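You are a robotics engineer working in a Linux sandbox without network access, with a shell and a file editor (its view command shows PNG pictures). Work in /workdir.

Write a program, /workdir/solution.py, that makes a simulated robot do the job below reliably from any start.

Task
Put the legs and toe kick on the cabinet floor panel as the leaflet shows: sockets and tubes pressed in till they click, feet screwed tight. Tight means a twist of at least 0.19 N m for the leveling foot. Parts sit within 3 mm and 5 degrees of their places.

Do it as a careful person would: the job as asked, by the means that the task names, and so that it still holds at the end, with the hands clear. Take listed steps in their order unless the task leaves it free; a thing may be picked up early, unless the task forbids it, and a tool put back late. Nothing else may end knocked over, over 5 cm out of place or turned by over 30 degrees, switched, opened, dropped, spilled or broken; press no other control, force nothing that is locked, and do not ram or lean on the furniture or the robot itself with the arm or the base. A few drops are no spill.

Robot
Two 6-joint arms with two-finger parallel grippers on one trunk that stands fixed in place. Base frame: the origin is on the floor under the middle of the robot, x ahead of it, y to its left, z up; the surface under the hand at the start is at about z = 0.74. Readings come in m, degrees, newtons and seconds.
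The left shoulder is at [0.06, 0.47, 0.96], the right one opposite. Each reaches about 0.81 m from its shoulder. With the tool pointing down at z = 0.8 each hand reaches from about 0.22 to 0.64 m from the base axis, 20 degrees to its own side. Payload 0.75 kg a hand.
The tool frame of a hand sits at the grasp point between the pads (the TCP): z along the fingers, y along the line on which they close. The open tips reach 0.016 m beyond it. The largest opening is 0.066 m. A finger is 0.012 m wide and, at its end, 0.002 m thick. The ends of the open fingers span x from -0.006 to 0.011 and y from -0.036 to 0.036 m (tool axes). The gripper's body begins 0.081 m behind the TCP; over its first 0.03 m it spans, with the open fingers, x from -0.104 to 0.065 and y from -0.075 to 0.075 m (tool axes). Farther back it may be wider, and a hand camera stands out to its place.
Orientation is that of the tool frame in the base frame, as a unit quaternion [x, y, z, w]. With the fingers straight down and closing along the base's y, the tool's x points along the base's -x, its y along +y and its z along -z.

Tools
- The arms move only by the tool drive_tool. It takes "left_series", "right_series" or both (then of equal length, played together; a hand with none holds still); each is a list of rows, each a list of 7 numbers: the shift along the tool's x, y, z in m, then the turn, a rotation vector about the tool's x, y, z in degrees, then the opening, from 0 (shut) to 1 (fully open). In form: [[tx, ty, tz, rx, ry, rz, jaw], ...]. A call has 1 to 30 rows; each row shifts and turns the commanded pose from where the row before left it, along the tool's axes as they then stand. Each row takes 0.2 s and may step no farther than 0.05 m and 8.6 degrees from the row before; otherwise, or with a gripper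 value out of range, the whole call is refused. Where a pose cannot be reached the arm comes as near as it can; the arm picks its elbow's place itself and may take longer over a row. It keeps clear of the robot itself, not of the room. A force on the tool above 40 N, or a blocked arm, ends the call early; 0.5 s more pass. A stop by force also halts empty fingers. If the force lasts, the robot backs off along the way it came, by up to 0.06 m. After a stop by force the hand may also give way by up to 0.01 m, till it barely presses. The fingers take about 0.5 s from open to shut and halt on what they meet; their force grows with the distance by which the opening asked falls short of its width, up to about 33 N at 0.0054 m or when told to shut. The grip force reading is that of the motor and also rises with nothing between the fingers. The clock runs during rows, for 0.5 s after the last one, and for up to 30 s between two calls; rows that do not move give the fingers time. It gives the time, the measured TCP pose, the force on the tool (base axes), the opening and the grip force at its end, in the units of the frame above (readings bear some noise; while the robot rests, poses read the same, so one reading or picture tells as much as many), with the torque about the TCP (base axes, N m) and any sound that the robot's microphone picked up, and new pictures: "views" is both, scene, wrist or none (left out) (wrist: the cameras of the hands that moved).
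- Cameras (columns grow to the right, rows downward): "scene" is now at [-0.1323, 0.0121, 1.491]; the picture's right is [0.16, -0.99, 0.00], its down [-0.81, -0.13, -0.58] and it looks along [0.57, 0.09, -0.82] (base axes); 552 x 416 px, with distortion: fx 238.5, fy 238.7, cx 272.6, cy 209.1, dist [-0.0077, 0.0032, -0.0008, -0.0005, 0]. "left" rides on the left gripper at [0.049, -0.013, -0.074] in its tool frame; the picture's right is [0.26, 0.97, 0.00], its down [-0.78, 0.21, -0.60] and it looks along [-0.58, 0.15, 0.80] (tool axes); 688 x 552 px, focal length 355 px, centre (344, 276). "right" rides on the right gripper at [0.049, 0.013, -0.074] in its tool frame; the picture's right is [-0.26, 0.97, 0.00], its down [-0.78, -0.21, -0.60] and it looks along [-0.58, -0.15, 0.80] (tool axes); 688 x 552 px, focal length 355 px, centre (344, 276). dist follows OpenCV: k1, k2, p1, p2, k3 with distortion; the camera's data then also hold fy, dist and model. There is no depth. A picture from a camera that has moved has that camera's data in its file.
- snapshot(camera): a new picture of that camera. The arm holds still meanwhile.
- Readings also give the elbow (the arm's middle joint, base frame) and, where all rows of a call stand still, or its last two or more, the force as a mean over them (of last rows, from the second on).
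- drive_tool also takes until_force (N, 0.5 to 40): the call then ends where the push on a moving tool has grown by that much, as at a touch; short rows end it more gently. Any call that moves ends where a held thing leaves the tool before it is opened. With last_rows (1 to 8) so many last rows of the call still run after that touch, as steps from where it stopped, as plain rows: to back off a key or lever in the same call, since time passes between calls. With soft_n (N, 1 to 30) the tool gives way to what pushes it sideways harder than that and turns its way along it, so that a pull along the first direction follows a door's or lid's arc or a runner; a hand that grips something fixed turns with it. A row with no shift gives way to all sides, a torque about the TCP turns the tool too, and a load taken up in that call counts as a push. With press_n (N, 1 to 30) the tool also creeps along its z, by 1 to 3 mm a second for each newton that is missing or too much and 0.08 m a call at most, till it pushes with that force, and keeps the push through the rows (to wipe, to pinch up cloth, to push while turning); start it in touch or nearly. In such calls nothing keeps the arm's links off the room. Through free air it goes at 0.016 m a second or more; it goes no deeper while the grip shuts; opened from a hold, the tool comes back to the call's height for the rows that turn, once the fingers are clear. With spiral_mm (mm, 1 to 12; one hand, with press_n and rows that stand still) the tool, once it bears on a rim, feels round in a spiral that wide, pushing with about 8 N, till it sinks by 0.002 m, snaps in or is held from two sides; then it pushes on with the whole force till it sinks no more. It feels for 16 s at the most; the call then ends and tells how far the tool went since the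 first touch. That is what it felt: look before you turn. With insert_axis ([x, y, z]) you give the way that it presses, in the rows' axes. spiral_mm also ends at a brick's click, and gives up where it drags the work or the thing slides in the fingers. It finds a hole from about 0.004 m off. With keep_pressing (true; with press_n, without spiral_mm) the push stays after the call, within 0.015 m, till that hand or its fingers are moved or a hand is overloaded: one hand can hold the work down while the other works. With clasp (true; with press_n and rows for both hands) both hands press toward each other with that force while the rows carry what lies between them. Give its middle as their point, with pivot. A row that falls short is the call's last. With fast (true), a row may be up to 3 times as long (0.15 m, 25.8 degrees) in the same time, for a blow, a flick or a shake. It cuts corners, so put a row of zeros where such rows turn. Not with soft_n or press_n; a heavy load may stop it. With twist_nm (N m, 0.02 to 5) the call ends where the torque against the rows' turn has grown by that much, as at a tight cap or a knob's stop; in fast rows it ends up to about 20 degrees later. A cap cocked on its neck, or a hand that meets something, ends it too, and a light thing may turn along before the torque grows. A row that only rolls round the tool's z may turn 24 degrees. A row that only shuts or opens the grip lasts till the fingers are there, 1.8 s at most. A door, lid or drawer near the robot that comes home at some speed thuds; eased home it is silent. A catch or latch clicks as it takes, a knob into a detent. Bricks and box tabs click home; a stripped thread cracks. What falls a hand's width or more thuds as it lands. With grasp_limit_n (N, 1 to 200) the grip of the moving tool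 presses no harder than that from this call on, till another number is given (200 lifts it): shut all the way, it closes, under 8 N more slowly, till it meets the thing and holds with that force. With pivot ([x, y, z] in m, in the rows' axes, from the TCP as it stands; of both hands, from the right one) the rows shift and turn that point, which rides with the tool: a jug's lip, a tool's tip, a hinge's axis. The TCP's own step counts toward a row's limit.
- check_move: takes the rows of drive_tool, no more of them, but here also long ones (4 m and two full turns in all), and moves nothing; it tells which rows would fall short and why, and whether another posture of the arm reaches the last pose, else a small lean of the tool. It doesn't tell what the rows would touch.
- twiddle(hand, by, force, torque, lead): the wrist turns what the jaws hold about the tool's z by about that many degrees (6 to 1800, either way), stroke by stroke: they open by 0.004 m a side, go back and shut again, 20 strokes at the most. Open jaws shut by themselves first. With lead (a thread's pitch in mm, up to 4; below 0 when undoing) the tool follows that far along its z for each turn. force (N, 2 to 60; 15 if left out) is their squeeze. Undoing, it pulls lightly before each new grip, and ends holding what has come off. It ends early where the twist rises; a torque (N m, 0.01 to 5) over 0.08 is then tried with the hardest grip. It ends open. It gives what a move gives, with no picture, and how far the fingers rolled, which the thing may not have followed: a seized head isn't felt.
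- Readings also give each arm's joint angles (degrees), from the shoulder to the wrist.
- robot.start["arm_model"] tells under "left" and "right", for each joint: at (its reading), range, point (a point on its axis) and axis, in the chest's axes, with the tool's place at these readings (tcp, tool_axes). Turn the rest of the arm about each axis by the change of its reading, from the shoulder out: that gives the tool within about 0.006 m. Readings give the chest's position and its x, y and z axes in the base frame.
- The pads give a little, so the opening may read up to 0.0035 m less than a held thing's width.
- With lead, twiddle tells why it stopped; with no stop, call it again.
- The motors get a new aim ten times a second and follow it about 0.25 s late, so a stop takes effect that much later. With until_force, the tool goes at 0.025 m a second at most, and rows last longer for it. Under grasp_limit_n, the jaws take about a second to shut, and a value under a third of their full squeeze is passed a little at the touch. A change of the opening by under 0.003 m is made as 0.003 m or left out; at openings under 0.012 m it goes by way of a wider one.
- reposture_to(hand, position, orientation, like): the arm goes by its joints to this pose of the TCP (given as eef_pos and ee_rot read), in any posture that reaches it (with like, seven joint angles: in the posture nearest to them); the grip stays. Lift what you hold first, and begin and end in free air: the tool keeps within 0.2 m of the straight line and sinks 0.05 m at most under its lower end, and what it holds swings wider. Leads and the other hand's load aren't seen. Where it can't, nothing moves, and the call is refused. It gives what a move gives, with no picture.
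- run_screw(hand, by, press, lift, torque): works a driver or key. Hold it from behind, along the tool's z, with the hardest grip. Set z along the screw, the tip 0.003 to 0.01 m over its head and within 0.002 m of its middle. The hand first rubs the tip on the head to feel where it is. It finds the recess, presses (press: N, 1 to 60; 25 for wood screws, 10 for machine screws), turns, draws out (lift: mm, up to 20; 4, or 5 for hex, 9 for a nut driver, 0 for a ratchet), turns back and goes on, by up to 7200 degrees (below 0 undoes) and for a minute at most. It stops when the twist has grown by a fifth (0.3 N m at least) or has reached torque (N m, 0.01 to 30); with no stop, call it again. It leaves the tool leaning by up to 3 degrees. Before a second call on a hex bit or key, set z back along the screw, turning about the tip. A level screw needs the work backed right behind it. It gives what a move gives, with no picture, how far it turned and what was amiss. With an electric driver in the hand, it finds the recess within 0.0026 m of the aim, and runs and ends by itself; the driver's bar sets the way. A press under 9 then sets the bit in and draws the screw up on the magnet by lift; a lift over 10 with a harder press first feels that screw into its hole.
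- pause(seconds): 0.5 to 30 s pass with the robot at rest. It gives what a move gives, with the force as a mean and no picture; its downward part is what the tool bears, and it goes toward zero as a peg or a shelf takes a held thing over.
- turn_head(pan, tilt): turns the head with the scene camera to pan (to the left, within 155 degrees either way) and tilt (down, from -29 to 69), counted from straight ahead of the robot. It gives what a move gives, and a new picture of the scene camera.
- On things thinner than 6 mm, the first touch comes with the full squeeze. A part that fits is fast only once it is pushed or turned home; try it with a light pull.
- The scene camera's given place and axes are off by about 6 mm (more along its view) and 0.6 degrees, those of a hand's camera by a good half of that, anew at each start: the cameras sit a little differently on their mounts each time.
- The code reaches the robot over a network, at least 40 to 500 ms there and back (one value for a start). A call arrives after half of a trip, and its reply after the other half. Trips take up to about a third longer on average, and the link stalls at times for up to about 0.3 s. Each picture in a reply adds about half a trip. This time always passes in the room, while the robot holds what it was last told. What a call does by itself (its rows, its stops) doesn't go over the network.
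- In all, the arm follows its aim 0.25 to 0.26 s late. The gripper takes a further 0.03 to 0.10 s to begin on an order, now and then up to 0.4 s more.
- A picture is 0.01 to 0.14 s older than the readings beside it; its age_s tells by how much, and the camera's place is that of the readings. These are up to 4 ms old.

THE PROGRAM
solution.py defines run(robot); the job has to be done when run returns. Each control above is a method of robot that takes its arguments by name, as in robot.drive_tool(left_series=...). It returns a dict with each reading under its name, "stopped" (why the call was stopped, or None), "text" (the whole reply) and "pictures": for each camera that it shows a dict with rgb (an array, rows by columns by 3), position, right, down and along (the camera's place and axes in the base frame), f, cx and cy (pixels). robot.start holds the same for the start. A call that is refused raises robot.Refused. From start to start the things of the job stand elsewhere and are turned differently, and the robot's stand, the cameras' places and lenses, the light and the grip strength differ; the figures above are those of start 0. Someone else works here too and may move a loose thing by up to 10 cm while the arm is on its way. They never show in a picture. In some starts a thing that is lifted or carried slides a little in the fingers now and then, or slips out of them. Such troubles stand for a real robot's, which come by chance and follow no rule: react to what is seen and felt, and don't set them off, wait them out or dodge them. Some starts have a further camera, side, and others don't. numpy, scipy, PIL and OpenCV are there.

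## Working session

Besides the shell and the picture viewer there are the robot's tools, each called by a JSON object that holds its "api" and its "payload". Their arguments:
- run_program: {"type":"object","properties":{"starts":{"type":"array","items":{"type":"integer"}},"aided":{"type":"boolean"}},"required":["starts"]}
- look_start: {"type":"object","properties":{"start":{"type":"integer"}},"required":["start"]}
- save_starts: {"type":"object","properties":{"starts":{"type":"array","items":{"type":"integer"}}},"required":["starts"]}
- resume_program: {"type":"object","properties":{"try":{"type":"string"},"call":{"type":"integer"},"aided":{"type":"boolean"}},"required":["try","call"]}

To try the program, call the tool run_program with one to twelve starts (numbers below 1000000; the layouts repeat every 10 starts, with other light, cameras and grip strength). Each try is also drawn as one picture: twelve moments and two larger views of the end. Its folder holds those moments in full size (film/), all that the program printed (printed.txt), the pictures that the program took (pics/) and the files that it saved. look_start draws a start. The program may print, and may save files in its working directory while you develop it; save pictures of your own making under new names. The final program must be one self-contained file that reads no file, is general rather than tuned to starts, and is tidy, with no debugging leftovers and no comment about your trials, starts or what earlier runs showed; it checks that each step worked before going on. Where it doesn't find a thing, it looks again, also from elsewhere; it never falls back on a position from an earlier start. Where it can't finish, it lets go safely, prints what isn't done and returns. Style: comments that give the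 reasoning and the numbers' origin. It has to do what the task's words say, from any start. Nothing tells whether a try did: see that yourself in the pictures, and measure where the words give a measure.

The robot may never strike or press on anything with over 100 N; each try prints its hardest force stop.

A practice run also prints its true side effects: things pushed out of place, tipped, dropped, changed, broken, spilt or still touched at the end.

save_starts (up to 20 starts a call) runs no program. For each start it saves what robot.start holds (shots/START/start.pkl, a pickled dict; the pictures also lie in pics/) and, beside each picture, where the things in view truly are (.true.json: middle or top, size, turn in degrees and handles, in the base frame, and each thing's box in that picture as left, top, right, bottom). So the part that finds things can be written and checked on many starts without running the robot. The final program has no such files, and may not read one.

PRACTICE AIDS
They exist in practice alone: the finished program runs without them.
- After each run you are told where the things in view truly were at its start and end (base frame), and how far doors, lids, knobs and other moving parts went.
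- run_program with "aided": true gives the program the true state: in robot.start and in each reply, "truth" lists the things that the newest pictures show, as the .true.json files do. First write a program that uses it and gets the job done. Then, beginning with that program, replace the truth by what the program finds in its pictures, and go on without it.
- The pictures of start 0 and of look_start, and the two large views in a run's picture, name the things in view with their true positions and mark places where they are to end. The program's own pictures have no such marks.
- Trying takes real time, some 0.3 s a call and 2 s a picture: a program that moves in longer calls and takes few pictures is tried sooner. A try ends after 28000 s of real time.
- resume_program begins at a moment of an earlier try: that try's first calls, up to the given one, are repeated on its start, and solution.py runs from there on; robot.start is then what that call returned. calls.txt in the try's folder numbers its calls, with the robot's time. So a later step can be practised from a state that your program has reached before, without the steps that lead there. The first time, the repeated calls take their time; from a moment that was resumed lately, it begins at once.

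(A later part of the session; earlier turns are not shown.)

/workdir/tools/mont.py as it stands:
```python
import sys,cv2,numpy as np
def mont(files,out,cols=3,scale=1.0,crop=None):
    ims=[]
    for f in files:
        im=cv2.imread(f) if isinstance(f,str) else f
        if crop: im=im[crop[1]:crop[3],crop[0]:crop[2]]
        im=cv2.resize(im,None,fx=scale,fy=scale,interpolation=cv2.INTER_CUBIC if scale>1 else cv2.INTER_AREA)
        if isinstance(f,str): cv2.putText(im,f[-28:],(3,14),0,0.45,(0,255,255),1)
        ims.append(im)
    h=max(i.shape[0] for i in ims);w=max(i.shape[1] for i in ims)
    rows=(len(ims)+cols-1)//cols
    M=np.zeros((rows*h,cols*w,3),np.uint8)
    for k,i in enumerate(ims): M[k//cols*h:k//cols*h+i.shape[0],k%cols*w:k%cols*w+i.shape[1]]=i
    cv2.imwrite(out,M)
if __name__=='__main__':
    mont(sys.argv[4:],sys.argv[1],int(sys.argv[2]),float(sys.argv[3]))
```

View /workdir/v/a.png

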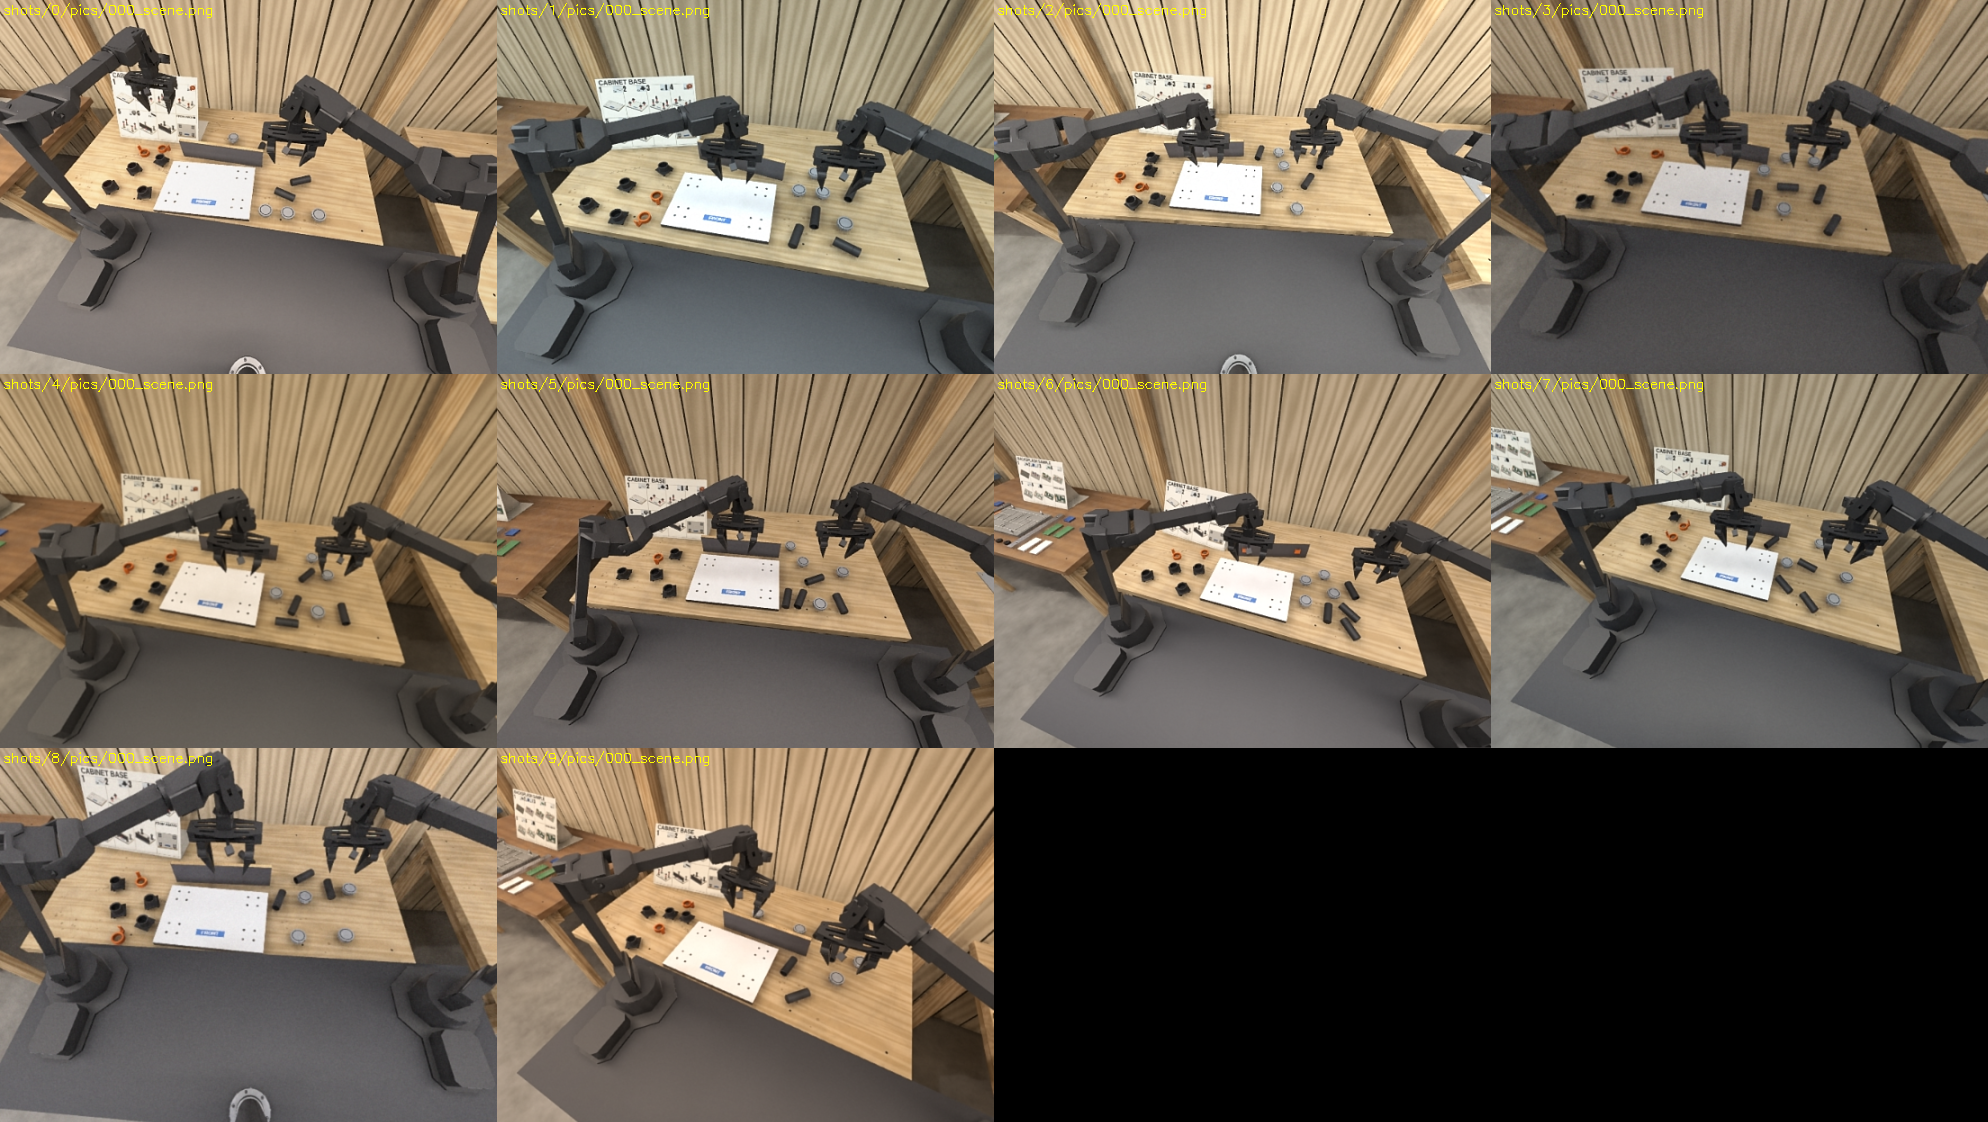

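```bash
cd /workdir; mkdir -p dev; cat > dev/base0.py <<'E'
import numpy as np, cv2, pickle, time, os
from scipy.spatial.transform import Rotation as Rot
np.set_printoptions(precision=4,suppress=True,linewidth=200)
DOWN=np.diag([-1.,1,-1])
def Rz(d): return Rot.from_euler('z',d,degrees=True).as_matrix()
def Ry(d): return Rot.from_euler('y',d,degrees=True).as_matrix()
def Rx(d): return Rot.from_euler('x',d,degrees=True).as_matrix()
class B:
    def __init__(s,robot):
        s.r=robot; s.last=robot.start; s.log=[robot.start]
        s.cmd={h:s.pose(h) for h in('left','right')}
        s.jaw={h:min(1,s.last[h+'_finger_gap']/0.066) for h in ('left','right')}
    def pose(s,h): return np.array(s.last[h+'_eef_pos']),Rot.from_quat(s.last[h+'_ee_rot']).as_matrix()
    def call(s,name,**k):
        r=getattr(s.r,name)(**k)
        s.log.append(dict(r,call=name,args=k))
        if 'left_eef_pos' in r or 'right_eef_pos' in r: s.last={**s.last,**r}
        return r
    def rows(s,h,p,R,jaw,step=0.04,turn=8,frm=None):
        p0,R0=frm or s.cmd[h]
        rv=Rot.from_matrix(R0.T@R).as_rotvec(degrees=True)
        n=max(1,int(np.ceil(max(np.linalg.norm(p-p0)/step,np.linalg.norm(rv)/turn))))
        out=[];Rk=R0
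        for i in range(n):
            out.append([*(Rk.T@(p-p0)/n),*(rv/n),jaw]); Rk=Rk@Rot.from_rotvec(rv/n,degrees=True).as_matrix()
        return [[float(v) for v in r] for r in out]
    def go(s,h,p,R=None,jaw=None,step=0.04,turn=8,still=0,show=True,**k):
        p=np.array(p,float); R=s.cmd[h][1] if R is None else R
        jaw=s.jaw[h] if jaw is None else jaw
        rows=s.rows(h,p,R,jaw,step,turn)+[[0,0,0,0,0,0,jaw]]*still
        while rows:
            r=s.call('drive_tool',**{h+'_series':rows[:30]},**k); rows=rows[30:]
            if r['stopped']: break
        s.cmd[h]=(p,R); s.jaw[h]=jaw
        if show: s.show(h)
        return r
    def show(s,h):
        q,Q=s.pose(h); p,R=s.cmd[h]
        print(len(s.log)-1,h,'t',s.last['time'],'cmd',p,'err',(q-p)*1000,'rot',Rot.from_matrix(Q@R.T).as_rotvec(degrees=True).round(2),'F',s.last[h+'_ft_force'],'gap',s.last[h+'_finger_gap'],s.last[h+'_grasp_force'],s.last['stopped'])
    def snap(s,c): return s.call('snapshot',camera=c)
    def save(s): pickle.dump(s.log,open('log.pkl','wb'))
E
cat dev/base0.py > solution.py; cat >> solution.py <<'E'
def run(robot):
    b=B(robot)
    print(os.getcwd(), os.listdir('.'), [m for m in dir(robot) if m[0]!='_'])
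    print(robot.start.get('truth'))
    r=b.go('left',[0.45,0.52,1.05],Ry(-30)@DOWN,views='wrist'); print(r['text']); print(r.keys())
    r=b.go('left',[0.52,0.55,1.0],Ry(-40)@DOWN,views='wrist')
    r=b.go('left',[0.52,0.62,0.92],Ry(-45)@DOWN,views='wrist')
    r=b.go('left',[0.52,0.5,0.92],Ry(-45)@DOWN,views='wrist')
    r=b.go('left',[0.52,0.42,0.92],Ry(-45)@DOWN,views='wrist')
    r=b.go('left',[0.52,0.42,1.0],Ry(-45)@DOWN,views='wrist')
    r=b.snap('left'); print(r['text']); print(r.keys())
    r=b.go('left',[0.36,0.45,1.0],DOWN,views='wrist')
    r=b.go('left',[0.295,0.515,0.85],DOWN,views='wrist')
    r=b.go('left',[0.295,0.515,0.81],DOWN,views='wrist')
    r=b.go('left',[0.52,0.58,0.83],DOWN,views='wrist')
    r=b.go('left',[0.42,0.42,0.90],DOWN,views='wrist')
    r=b.go('left',[0.3,0.4,0.82],DOWN,views='wrist')
    r=b.go('right',[0.285,-0.077,0.82],DOWN,views='wrist')
    r=b.go('right',[0.378,-0.063,0.82],DOWN,views='wrist')
    r=b.call('turn_head',pan=35,tilt=35); print(r['text'])
    b.save()
E
```

```text
(no output)
```

{"api": "run_program", "payload": {"starts": [0], "aided": true}}

```text
start 0: the program ran to its end; ended at 25 s after 16 calls; force stops 0; side effects: none; picture: runs/002_start0/film.png
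truly, at the start (base frame, m): cabinet floor panel middle [0.362, 0.261, 0.749], turned -87.0 degrees; toe kick clip middle [0.56, 0.536, 0.757], turned 7.0 degrees; toe kick clip middle [0.522, 0.625, 0.757], turned 150.0 degrees; toe kick board middle [0.54, 0.238, 0.789], turned -92.0 degrees; leg socket middle [0.41, 0.617, 0.759], turned 141.0 degrees; leg tube middle [0.46, -0.125, 0.755], turned 24.0 degrees; leveling foot middle [0.285, -0.077, 0.757], turned -24.0 degrees; leg socket middle [0.479, 0.515, 0.759], turned -111.0 degrees; leg tube middle [0.378, -0.063, 0.755], turned 160.0 degrees; leveling foot middle [0.295, -0.194, 0.757], turned -67.0 degrees; leg socket middle [0.295, 0.515, 0.759], turned -70.0 degrees; leg tube middle [0.618, 0.068, 0.755], turned -102.0 degrees; leveling foot middle [0.67, 0.21, 0.757], turned 82.0 degrees; leg socket middle [0.299, 0.673, 0.759], turned -129.0 degrees; leg tube middle [0.628, -0.092, 0.755], turned 179.0 degrees; leveling foot middle [0.283, 0.008, 0.757], turned -122.0 degrees
truly, at the end (base frame, m): cabinet floor panel middle [0.362, 0.261, 0.749], turned -87.0 degrees; toe kick clip middle [0.56, 0.536, 0.757], turned 7.0 degrees; toe kick board middle [0.54, 0.238, 0.789], turned -92.0 degrees; leg socket middle [0.41, 0.617, 0.759], turned 141.0 degrees; leg tube middle [0.46, -0.125, 0.755], turned 24.0 degrees; leveling foot middle [0.285, -0.077, 0.757], turned -24.0 degrees; leg socket middle [0.479, 0.515, 0.759], turned -111.0 degrees; leg tube middle [0.378, -0.063, 0.755], turned 160.0 degrees; leveling foot middle [0.295, -0.194, 0.757], turned -67.0 degrees; leg socket middle [0.295, 0.515, 0.759], turned -70.0 degrees; leg tube middle [0.618, 0.068, 0.755], turned -102.0 degrees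; leveling foot middle [0.67, 0.21, 0.757], turned 82.0 degrees; leg socket middle [0.299, 0.673, 0.759], turned -129.0 degrees; leg tube middle [0.628, -0.092, 0.755], turned 179.0 degrees; leveling foot middle [0.283, 0.008, 0.757], turned -122.0 degrees; leaflet middle [0.71, 0.587, 0.873], turned -90.0 degrees
lbow', "left joints allow a turn about the tool's z of", 'chest position', 'chest axes', 'head pan, tilt', 'truth', 'pictures'])
2 left t 2.9 cmd [0.52 0.55 1.  ] err [-1.8 -2.6  3.2] rot [-0.35 -0.13 -0.37] F [-0.3, -1.3, 1.8] gap 0.0661 0.0 None
3 left t 4.3 cmd [0.52 0.62 0.92] err [ 1.8 -2.4  4.8] rot [-0.34 -0.39 -0.39] F [-0.1, 0.2, 1.4] gap 0.0661 0.1 None
4 left t 5.8 cmd [0.52 0.5  0.92] err [ 1.3 -1.4 -4. ] rot [-0.72  0.59 -0.05] F [4.7, 1.7, -2.4] gap 0.0661 0.1 None
5 left t 7.4 cmd [0.52 0.42 0.92] err [-3.   1.5 -3.5] rot [-0.28  0.69  0.38] F [-1.6, 1.2, -1.4] gap 0.0661 0.0 None
6 left t 8.7 cmd [0.52 0.42 1.  ] err [-1.9  1.8 -9.2] rot [0.02 1.1  0.26] F [1.1, 0.6, -3.2] gap 0.0661 0.1 None
taken
dict_keys(['stopped', 'text', 'taken', 'truth', 'pictures'])
8 left t 11.0 cmd [0.36 0.45 1.  ] err [-1.5 -1.8 -4.1] rot [0.   0.34 0.11] F [-0.6, -0.3, -2.8] gap 0.0661 0.2 None
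9 left t 12.8 cmd [0.295 0.515 0.85 ] err [ 3.5 -3.   4.4] rot [-0.34 -1.03  0.11] F [1.0, -0.1, 2.7] gap 0.0661 0.0 None
10 left t 13.9 cmd [0.295 0.515 0.81 ] err [ 4.4 -2.6  4.4] rot [-0.46 -1.03  0.23] F [1.7, 0.6, 1.2] gap 0.0661 0.1 None
11 left t 15.9 cmd [0.52 0.58 0.83] err [-2.  -5.8 -0.2] rot [-0.69 -0.11  0.23] F [-5.6, -0.9, 1.7] gap 0.0661 0.0 None
12 left t 18.0 cmd [0.42 0.42 0.9 ] err [ 2.2 -0.8 -2.1] rot [-0.34  0.   -0.11] F [5.7, -0.9, -1.5] gap 0.0661 0.1 None
13 left t 19.6 cmd [0.3  0.4  0.82] err [ 4.9 -0.8  1.6] rot [-0.11 -0.23  0.11] F [3.6, -0.3, -1.7] gap 0.0661 0.1 None
14 right t 21.8 cmd [ 0.285 -0.077  0.82 ] err [-0.1  4.2  7. ] rot [ 0.46 -0.46  0.23] F [-0.5, 0.4, 1.5] gap 0.0661 0.0 None
15 right t 23.2 cmd [ 0.378 -0.063  0.82 ] err [-1.9 -1.6  1.8] rot [ 0.23  0.   -0.23] F [-4.2, -5.2, 0.4] gap 0.0661 0.1 None
time: 24.8
left_eef_pos: [0.3038, 0.3994, 0.8209]
left_ee_rot: [-0.001, 1.0, -0.001, 0.003]
left_ft_force: [2.8, -2.0, -1.9]
left_wrist_torque: [0.01, 0.05, -0.03]
left_finger_gap: 0.0661
left_grasp_force: 0.0
left_joint angles: [16.2, 1.9, 0.0, 140.4, 0.1, 37.5, 16.1]
left_elbow: [0.127, 0.451, 1.2579]
right_eef_pos: [0.3764, -0.0638, 0.8224]
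right_ee_rot: [0.002, 1.0, 0.003, 0.0]
right_ft_force: [-4.4, -4.9, 1.2]
right_wrist_torque: [0.06, -0.08, -0.05]
right_finger_gap: 0.0661
right_grasp_force: 0.2
right_joint angles: [52.0, 41.0, 0.0, 73.7, 0.2, 65.1, 52.1]
right_elbow: [0.2089, -0.28, 1.1478]
chest position: [0.0, -0.0, 0.9601]
chest axes: [[1.0, 0.0, 0.0], [0.0, 1.0, 0.0], [0.0, 0.0, 1.0]]
head pan, tilt: [35.0, 35.0]
```

```bash
cd /workdir; ls runs/* runs/*/pics; cat runs/002_start0/printed.txt | cut -c1-1500 | head -40; cat runs/002_start0/calls.txt | cut -c1-200; python3 tools/mont.py v/a.png 3 1 runs/002_start0/pics/00[1-6]_left.png
```

```text
runs/002_start0:
calls.txt
film
film.png
log.pkl
pics
printed.txt
solution.py

runs/002_start0/pics:
000_left.json
000_left.png
000_right.json
000_right.png
000_scene.json
000_scene.png
001_left.json
001_left.png
002_left.json
002_left.png
003_left.json
003_left.png
004_left.json
004_left.png
006_left.json
006_left.png
007_left.json
007_left.png
008_left.json
008_left.png
009_left.json
009_left.png
011_left.json
011_left.png
012_left.json
012_left.png
013_left.json
013_left.png
014_left.json
014_left.png
016_left.json
016_left.png
017_right.json
017_right.png
018_right.json
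018_right.png
020_scene.json
020_scene.png
/workdir/runs/002_start0 ['.link', 'solution.py', 'printed.txt', 'pics'] ['Refused', 'start']
[{'name': 'cabinet floor panel', 'centre': [0.362, 0.261, 0.749], 'size': [0.38, 0.26, 0.018], 'yaw': -87.0, 'tilt': 0, 'foot_top_z': [0.74, 0.758]}, {'name': 'toe kick clip', 'centre': [0.56, 0.536, 0.757], 'size': [0.044, 0.059, 0.034], 'yaw': 7.0, 'tilt': 0, 'foot_top_z': [0.74, 0.774]}, {'name': 'toe kick clip', 'centre': [0.522, 0.625, 0.757], 'size': [0.044, 0.059, 0.034], 'yaw': 150.0, 'tilt': 0, 'foot_top_z': [0.74, 0.774]}, {'name': 'toe kick board', 'centre': [0.54, 0.238, 0.789], 'size': [0.38, 0.025, 0.098], 'yaw': -92.0, 'tilt': 0, 'foot_top_z': [0.74, 0.838]}, {'name': 'leg socket', 'centre': [0.41, 0.617, 0.759], 'size': [0.056, 0.056, 0.039], 'yaw': 141.0, 'tilt': 0, 'foot_top_z': [0.74, 0.779]}, {'name': 'leg tube', 'centre': [0.46, -0.125, 0.755], 'size': [0.032, 0.031, 0.085], 'yaw': 24.0, 'tilt': 90, 'foot_top_z': [0.74, 0.771]}, {'name': 'leveling foot', 'centre': [0.285, -0.077, 0.757], 'size': [0.052, 0.051, 0.034], 'yaw': -24.0, 'tilt': 0, 'foot_top_z': [0.74, 0.774]}, {'name': 'leg socket', 'centre': [0.479, 0.515, 0.759], 'size': [0.056, 0.056, 0.039], 'yaw': -111.0, 'tilt': 0, 'foot_top_z': [0.74, 0.779]}, {'name': 'leg tube', 'centre': [0.378, -0.063, 0.755], 'size': [0.032, 0.031, 0.085], 'yaw': 160.0, 'tilt': 90, 'foot_top_z': [0.74, 0.771]}, {'name': 'leveling foot', 'centre': [0.295, -0.194, 0.757], 'size': [0.052, 0.051, 0.034], 'yaw': -67.0, 'tilt': 0, 'foot_top_z': [0.74, 0.774]}, {'name': 'leg socket', 'centre': [0.295, 0.515, 0.759], 'size
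1 left t 1.4 cmd [0.45 0.52 1.05] err [ 0.3  0.1 -1.4] rot [-0.33  0.82 -0.09] F [5.3, 1.2, 0.9] gap 0.0661 0.1 None
time: 1.4
left_eef_pos: [0.4503, 0.5201, 1.0486]
left_ee_rot: [0.0, 0.968, -0.003, 0.252]
left_ft_force: [5.3, 1.2, 0.9]
left_wrist_torque: [-0.01, 0.03, 0.05]
left_finger_gap: 0.0661
left_grasp_force: 0.1
left_joint angles: [-9.9, -11.2, 0.0, 109.4, 6.4, 53.2, -12.5]
left_elbow: [0.0602, 0.47, 1.266]
right_eef_pos: [0.2857, -0.0377, 1.057]
right_ee_rot: [-0.003, 1.0, -0.01, -0.004]
right_ft_force: [-2.2, -3.5, -1.2]
right_wrist_torque: [0.09, -0.02, 0.04]
right_finger_gap: 0.0661
right_grasp_force: 0.1
right_joint angles: [62.5, 29.4, 0.0, 48.2, -0.1, 103.7, 62.1]
right_elbow: [0.152, -0.293, 1.1918]
left joints allow a turn about the tool's z of: [160.0, -180.0]
chest position: [0.0, -0.0, 0.9601]
chest axes: [[1.0, 0.0, 0.0], [0.0, 1.0, 0.0], [0.0, 0.0, 1.0]]
head pan, tilt: [9.2, 54.8]
dict_keys(['stopped', 'text', 'time', 'left_eef_pos', 'left_ee_rot', 'left_ft_force', 'left_wrist_torque', 'left_finger_gap', 'left_grasp_force', 'left_joint angles', 'left_elbow', 'right_eef_pos', 'right_ee_rot', 'right_ft_force', 'right_wrist_torque', 'right_finger_gap', 'right_grasp_force', 'right_joint angles', 'right_elbow', "left joints allow a turn about the tool's z of", 'chest position', 'chest axes', 'head pan, tilt', 'truth', 'pictures'])
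2 left t 2.9 cmd [0.52 0.55 1.  ] err [-1.8 -2.6  3.2] rot [-0.35 -0.13 -0.37] F [-0.3, -1.3, 1.8] gap 0.0661 0.0 None
3 left t 4.3 cmd [0.52 0.62 0.92] err [ 1.8 -2.4  4.8] rot [-0.34 -0.39 -0.39] F [-0.1, 0.2, 1.4] gap 0.0661 0.1 None
4 left t 5.8 cmd [0.52 0.5  0.92] err [ 1.3 -1.4 -4. ] rot [-0.72  0.59 -0.05] F [4.7, 1.7, -2.4] gap 0.0661 0.1 None
5 left t 7.4 cmd [0.52 0.42 0.92] err [-3.   1.5 -3.5] rot [-0.28  0.69  0.38] F [-1.6, 1.2, -1.4] gap 0.0661 0.0 None
6 left t 8.7 cmd [0.52 0.42 1.  ] err [-1.9  1.8 -9.2] rot [0.02 1.1  0.26] F [1.1, 0.6, -3.2] gap 0.0661 0.1 None
taken
dict_keys(['stopped', 'text', 'taken', 'truth', 'pictures'])
8 left t 11.0 cmd [0.36 0.45 1.  ] err [-1.5 -1.8 -4.1] rot [0.   0.34 0.11] F [-0.6, -0.3, -2.8] gap 0.0661 0.2 None
9 left t 12.8 cmd [0.295 0.515 0.85 ] err [ 3.5 -3.   4.4] rot [-0.34 -1.03  0.11] F [1.0, -0.1, 2.7] gap 0.0661 0.0 None
10 left t 13.9 cmd [0.295 0.515 0.81 ] err [ 4.4 -2.6  4.4] rot [-0.46 -1.03  0.23] F [1.7, 0.6, 1.2] gap 0.0661 0.1 None
11 left t 15.9 cmd [0.52 0.58 0.83] err [-2.  -5.8 -0.2] rot [-0.69 -0.11  0.23] F [-5.6, -0.9, 1.7] gap 0.0661 0.0 None
12 left t 18.0 cmd [0.42 0.42 0.9 ] err [ 2.2 -0.8 -2.1] rot [-0.34  0.   -0.11] F [5.7, -0.9, -1.5] gap 0.0661 0.1 None
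13 left t 19.6 cmd [0.3  0.4  0.82] err [ 4.9 -0.8  1.6] rot [-0.11 -0.23  0.11] F [3.6, -0.3, -1.7] gap 0.0661 0.1 None
14 right t 21.8 cmd [ 0.285 -0.077  0.82 ] err [-0.1  4.2  7. ] rot [ 0.46 -0.46  0.23] F [-0.5, 0.4, 1.5] gap 0.0661 0.0 None
15 right t 23.2 cmd [ 0.378 -0.063  0.82 ] err [-1.9 -1.6  1.8] rot [ 0.23  0.   -0.23] F [-4.2, -5.2, 0.4] gap 0.0661 0.1 None
1 1.4 s drive_tool
2 2.9 s drive_tool
3 4.3 s drive_tool
4 5.8 s drive_tool
5 7.4 s drive_tool
6 8.7 s drive_tool
7 9.0 s snapshot
8 11.0 s drive_tool
9 12.8 s drive_tool
10 13.9 s drive_tool
11 15.9 s drive_tool
12 18.0 s drive_tool
13 19.6 s drive_tool
14 21.8 s drive_tool
15 23.2 s drive_tool
16 24.8 s turn_head
```

View /workdir/runs/002_start0/film.png

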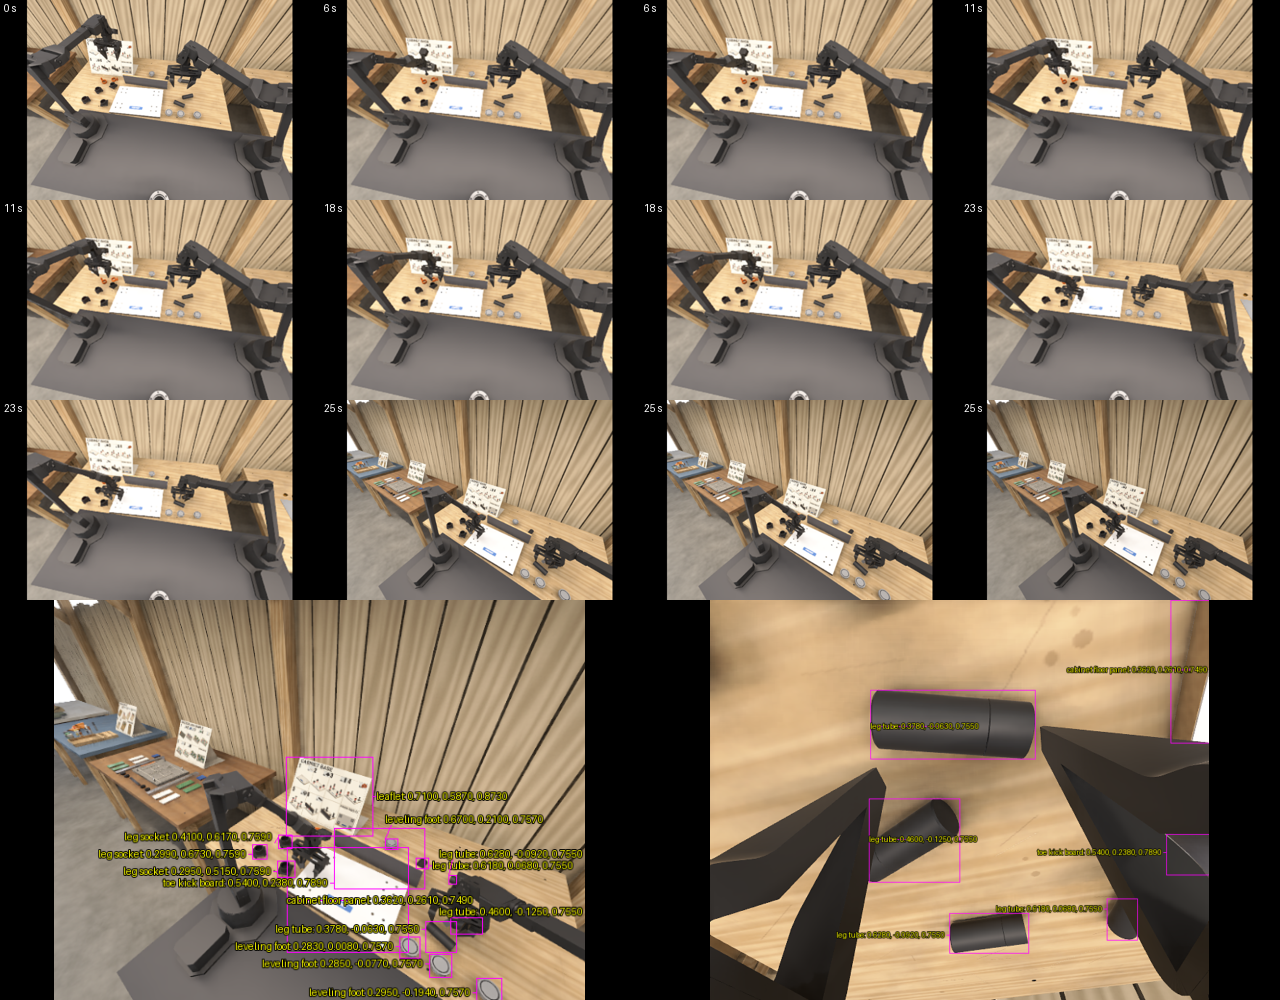

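```bash
cd /workdir; python3 -c "
import sys;sys.path.insert(0,'tools')
from mont import *
mont([cv2.rotate(cv2.imread(f'runs/002_start0/pics/{i:03d}_left.png'),cv2.ROTATE_180) for i in [1,2,3,4]],'v/a.png',2,1.4)
"
```

```text
(no output)
```

View /workdir/v/a.png

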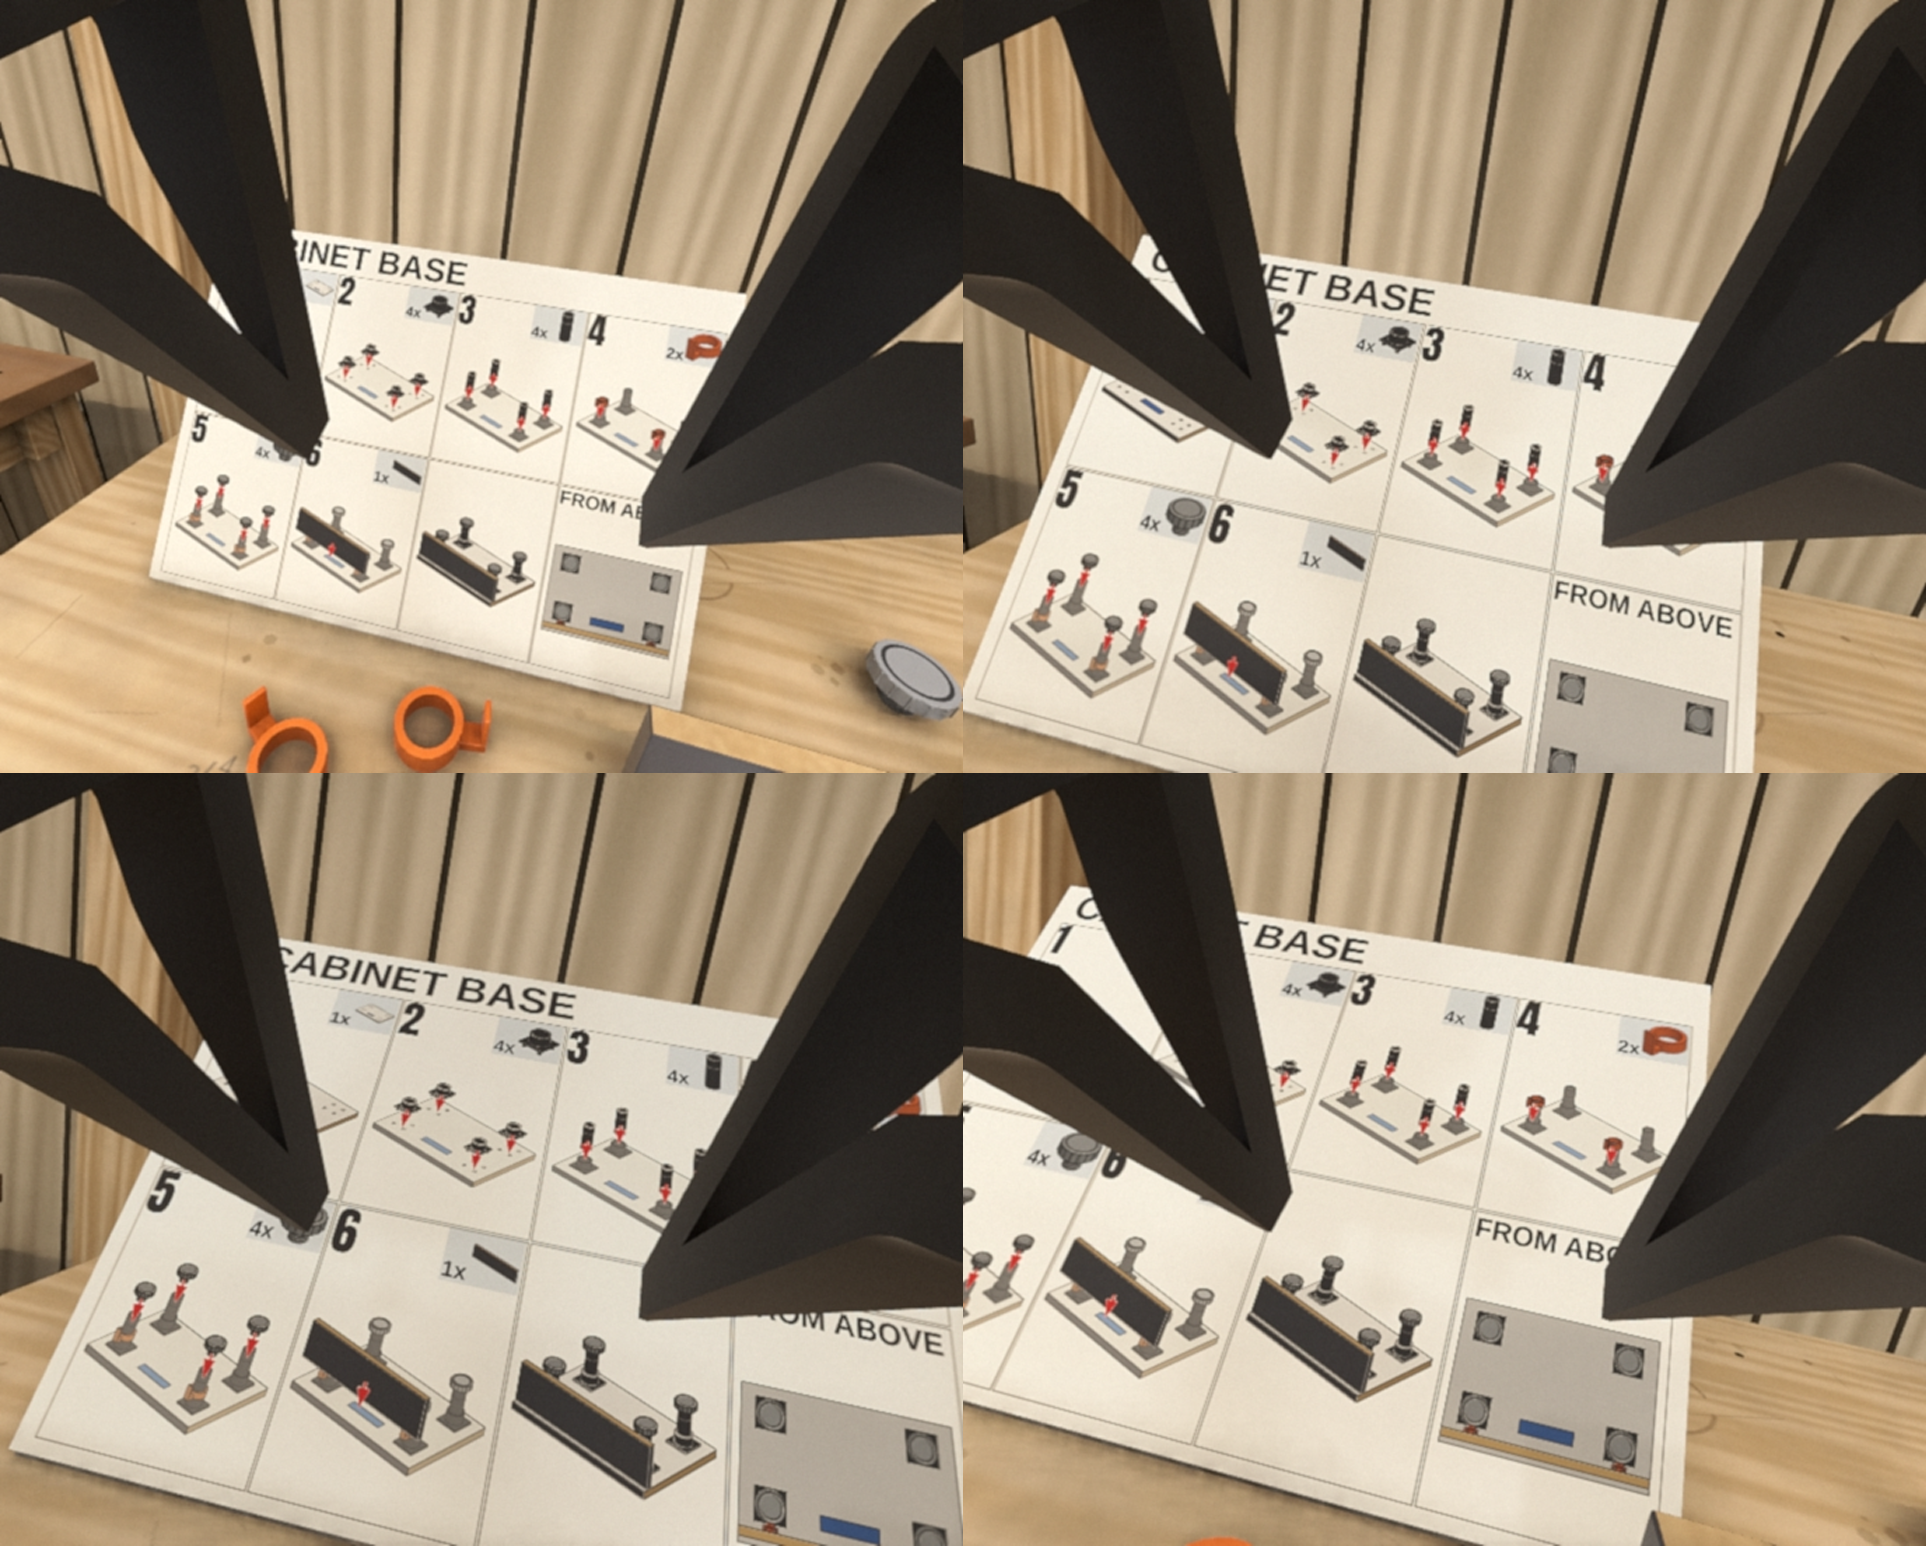

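```bash
cd /workdir; python3 -c "
import sys;sys.path.insert(0,'tools')
from mont import *
mont([f'runs/002_start0/pics/{i}.png' for i in ['011_left','012_left','013_left','014_left','016_left','017_right']],'v/a.png',3,1)
"
```

```text
(no output)
```

View /workdir/v/a.png

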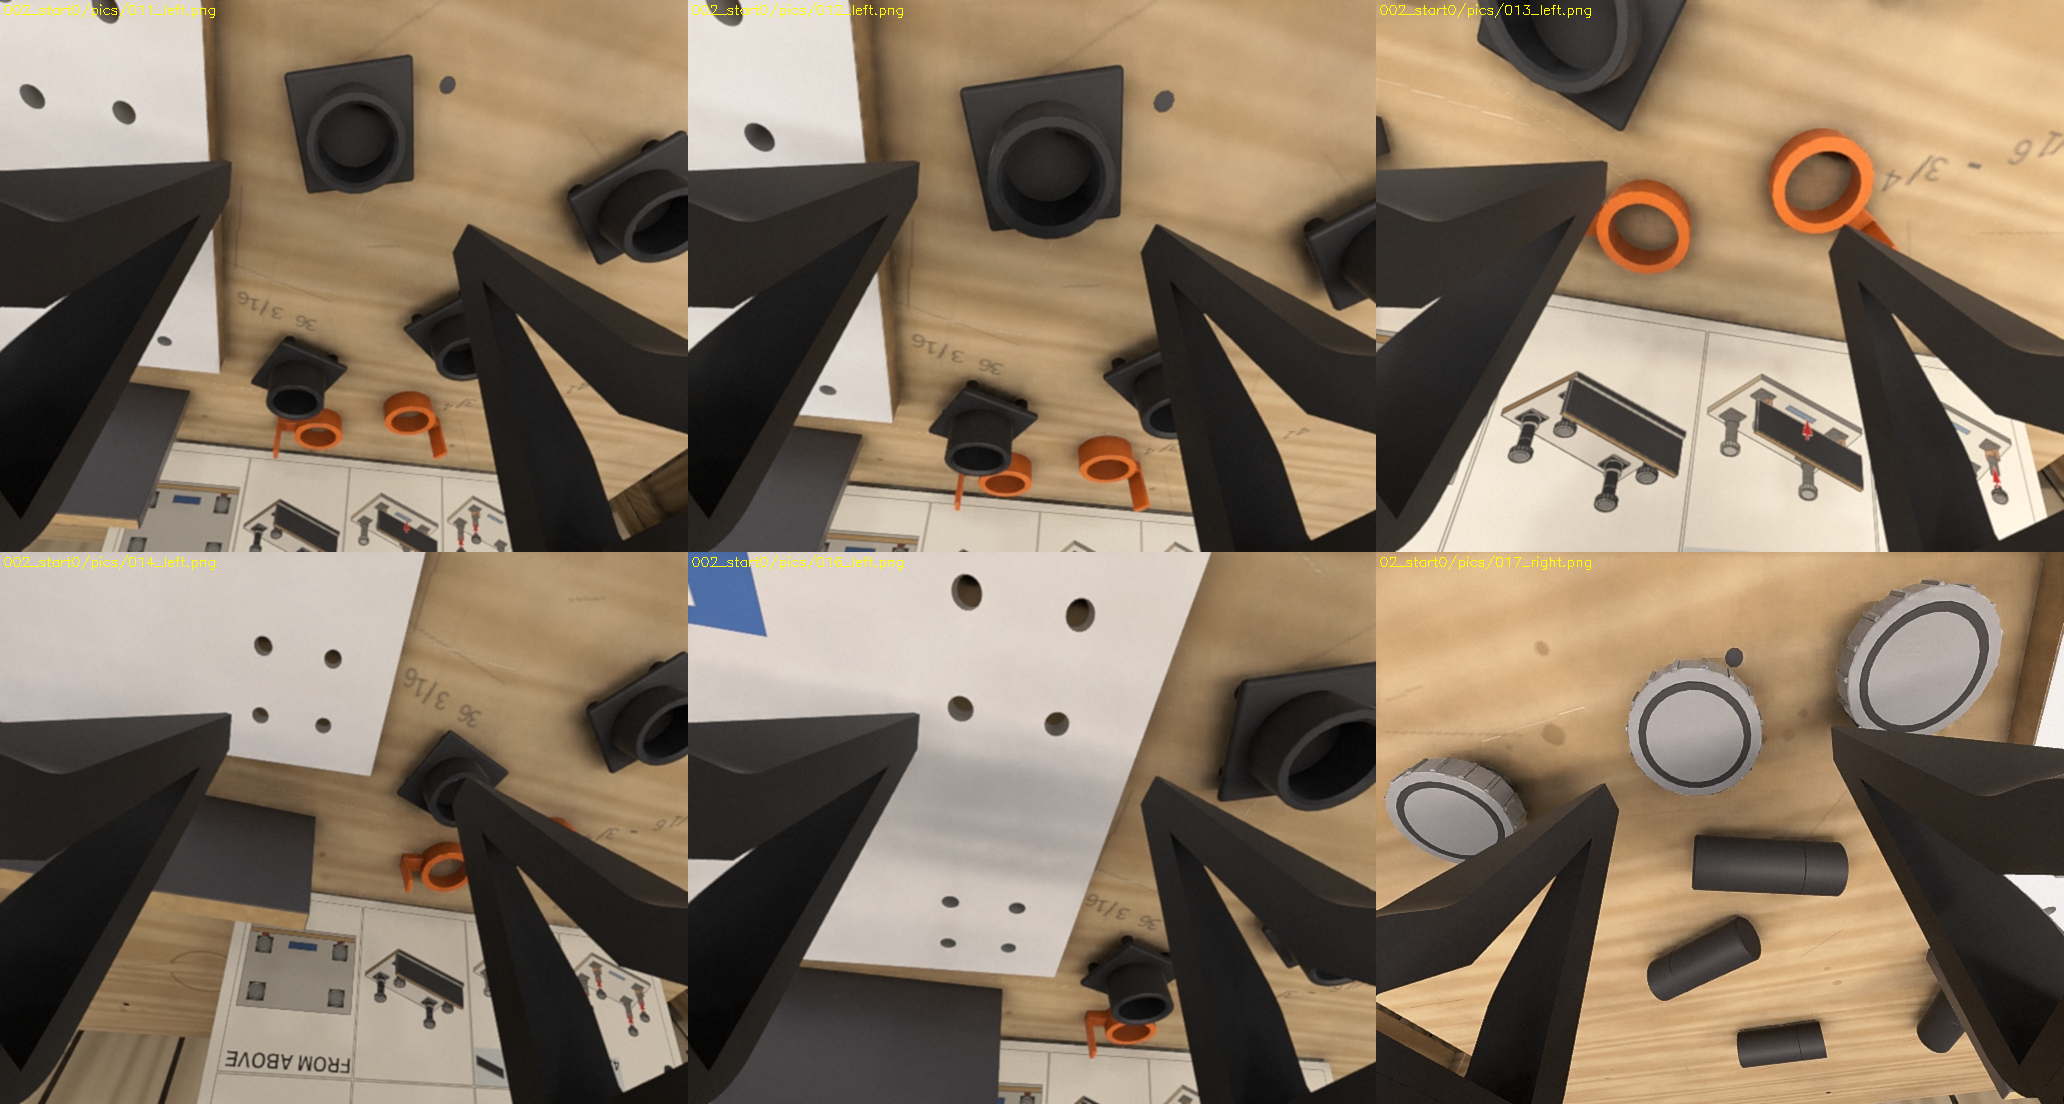

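```bash
cd /workdir; python3 -c "
import pickle,json,numpy as np
np.set_printoptions(precision=3,suppress=True,linewidth=200)
from scipy.spatial.transform import Rotation as Rot
for s in range(20):
    S=pickle.load(open(f'shots/{s}/start.pkl','rb'))
    o=[]
    for h in ['left','right']:
        p=S['pictures'][h]; R=Rot.from_quat(S[h+'_ee_rot']).as_matrix()
        o+=[R.T@(p['position']-S[h+'_eef_pos']),R.T@p['along'],p['f'],p['cx'],p['rgb'].shape[:2],'dist' in p]
    p=S['pictures']['scene']
    if s in (0,1,2,3,11,12): print(s,S['chest position'],S['arm_model']['left']['point'][1],S['head pan, tilt'],p['position'],p['f'],p['rgb'].shape,list(S['pictures']),*o)
    T={}
    for c in ['scene','left','right']:
        for t in json.load(open(f'shots/{s}/pics/000_{c}.true.json'))['things']: T[(t['name'],tuple(t['centre']))]=t
    if s<10:
      print(s,S['chest position'],S['left_eef_pos'],S['right_eef_pos'],p['f'],p['position'],S['pictures']['left']['f'])
      print('     ',[(k[0].split()[-1],round(np.hypot(k[1][0]-.06,k[1][1]-.47),2),round(np.hypot(k[1][0]-.06,k[1][1]+.47),2)) for k in sorted(T) if min(np.hypot(k[1][0]-.06,k[1][1]-.47),np.hypot(k[1][0]-.06,k[1][1]+.47))>.58].__repr__().replace('np.float64',''))
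"
python3 -c "
import sys;sys.path.insert(0,'tools')
from mont import *
mont([f'shots/{i}/pics/000_left.png' for i in [2,4,5,6,7,9]],'v/a.png',3,0.9)
"
```

```text
0 [0.0, -0.0, 0.9601] [0.06, 0.47, 0.0] [9.2, 54.8] [-0.132  0.012  1.491] 238.5 (416, 552, 3) ['scene', 'right', 'left'] [ 0.048 -0.012 -0.073] [-0.575  0.152  0.804] 355.3 344.0 (552, 688) False [ 0.049  0.013 -0.074] [-0.576 -0.154  0.803] 355.3 344.0 (552, 688) False
0 [0.0, -0.0, 0.9601] [0.4387, 0.397, 1.0715] [0.2856, -0.0372, 1.0569] 238.5 [-0.132  0.012  1.491] 355.3
      [('tube', (0.69), (0.78)), ('tube', (0.8), (0.68)), ('foot', (0.66), (0.91))]
1 [-0.0, -0.0001, 0.96] [0.06, 0.47, 0.0] [10.6, 48.0] [-0.126  0.015  1.5  ] 282.2 (416, 552, 3) ['scene', 'right', 'left'] [ 0.048 -0.013 -0.073] [-0.578  0.153  0.801] 355.3 344.0 (552, 688) False [ 0.049  0.014 -0.074] [-0.579 -0.153  0.801] 355.3 344.0 (552, 688) False
1 [-0.0, -0.0001, 0.96] [0.3288, 0.1308, 1.0147] [0.325, -0.1393, 1.031] 282.2 [-0.126  0.015  1.5  ] 355.3
      [('foot', (0.72), (0.61)), ('foot', (0.84), (0.67)), ('board', (0.65), (0.87))]
2 [0.0001, 0.0002, 0.96] [0.06, 0.47, 0.0] [3.6, 54.1] [-0.131  0.005  1.492] 226.5 (416, 552, 3) ['scene', 'right', 'left'] [ 0.048 -0.013 -0.074] [-0.577  0.151  0.802] 355.3 344.0 (552, 688) False [ 0.049  0.014 -0.074] [-0.577 -0.155  0.802] 355.3 344.0 (552, 688) False
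2 [0.0001, 0.0002, 0.96] [0.3243, 0.1407, 1.0044] [0.3688, -0.1949, 0.9933] 226.5 [-0.131  0.005  1.492] 355.3
      [('tube', (0.77), (0.71)), ('tube', (0.94), (0.65)), ('foot', (0.84), (0.66)), ('board', (0.61), (0.89))]
3 [0.0, -0.0001, 0.9599] [0.06, 0.47, 0.0] [7.7, 52.2] [-0.129  0.01   1.495] 258.0 (416, 552, 3) ['scene', 'right', 'left'] [ 0.049 -0.013 -0.073] [-0.577  0.154  0.802] 355.3 344.0 (552, 688) False [ 0.048  0.012 -0.074] [-0.577 -0.151  0.803] 355.3 344.0 (552, 688) False
3 [0.0, -0.0001, 0.9599] [0.2689, 0.1091, 1.0724] [0.3288, -0.1293, 1.035] 258.0 [-0.129  0.01   1.495] 355.3
      [('foot', (0.69), (0.65)), ('foot', (0.9), (0.6)), ('foot', (0.81), (0.66)), ('board', (0.66), (0.84))]
4 [-0.0001, -0.0002, 0.9601] [0.2738, 0.0936, 1.0696] [0.3752, -0.1832, 1.005] 249.3 [-0.123  0.014  1.504] 355.3
      [('tube', (0.81), (0.6)), ('foot', (0.63), (0.58)), ('foot', (0.89), (0.68)), ('board', (0.67), (0.88))]
5 [0.0, 0.0, 0.9601] [0.3457, 0.0702, 1.0297] [0.3531, -0.2229, 1.0309] 229.7 [-0.125  0.01   1.5  ] 355.3
      [('foot', (0.86), (0.68)), ('board', (0.66), (0.79)), ('clip', (0.72), (0.84))]
6 [-0.0, -0.0001, 0.96] [0.3251, 0.1405, 1.0342] [0.4124, -0.2586, 0.9744] 223.5 [-0.126  0.025  1.503] 355.3
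      [('foot', (0.73), (0.59)), ('foot', (0.83), (0.6)), ('board', (0.7), (0.82))]
7 [0.0001, -0.0, 0.9601] [0.3214, 0.1484, 1.0124] [0.3185, -0.1541, 1.0536] 232.8 [-0.131  0.023  1.496] 355.3
      [('socket', (0.61), (1.23)), ('tube', (0.7), (0.77)), ('foot', (0.67), (0.62)), ('foot', (0.89), (0.68)), ('board', (0.7), (0.9))]
8 [0.0001, 0.0, 0.96] [0.2792, 0.0772, 1.073] [0.3586, -0.214, 1.0184] 267.5 [-0.138  0.005  1.484] 355.3
      [('tube', (0.82), (0.6)), ('tube', (0.73), (0.81))]
9 [-0.0002, -0.0001, 0.96] [0.3328, 0.2539, 1.0671] [0.2853, -0.0344, 1.0332] 263.9 [-0.132  0.036  1.501] 355.3
      [('tube', (0.72), (0.68)), ('tube', (0.74), (0.8)), ('foot', (0.79), (0.6)), ('foot', (0.66), (0.82)), ('foot', (0.6), (0.99))]
11 [-0.0002, -0.0001, 0.9597] [0.06, 0.47, 0.0] [15.1, 57.5] [-0.137  0.019  1.488] 271.7 (416, 552, 3) ['scene', 'right', 'left'] [ 0.049 -0.013 -0.073] [-0.579  0.154  0.801] 355.3 344.0 (552, 688) False [ 0.048  0.012 -0.074] [-0.577 -0.151  0.803] 355.3 344.0 (552, 688) False
12 [0.0001, -0.0, 0.9601] [0.06, 0.47, 0.0] [5.9, 42.3] [-0.12   0.009  1.509] 219.3 (416, 552, 3) ['scene', 'right', 'left'] [ 0.049 -0.013 -0.073] [-0.577  0.152  0.802] 355.3 344.0 (552, 688) False [ 0.048  0.012 -0.074] [-0.576 -0.152  0.803] 355.3 344.0 (552, 688) False
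```

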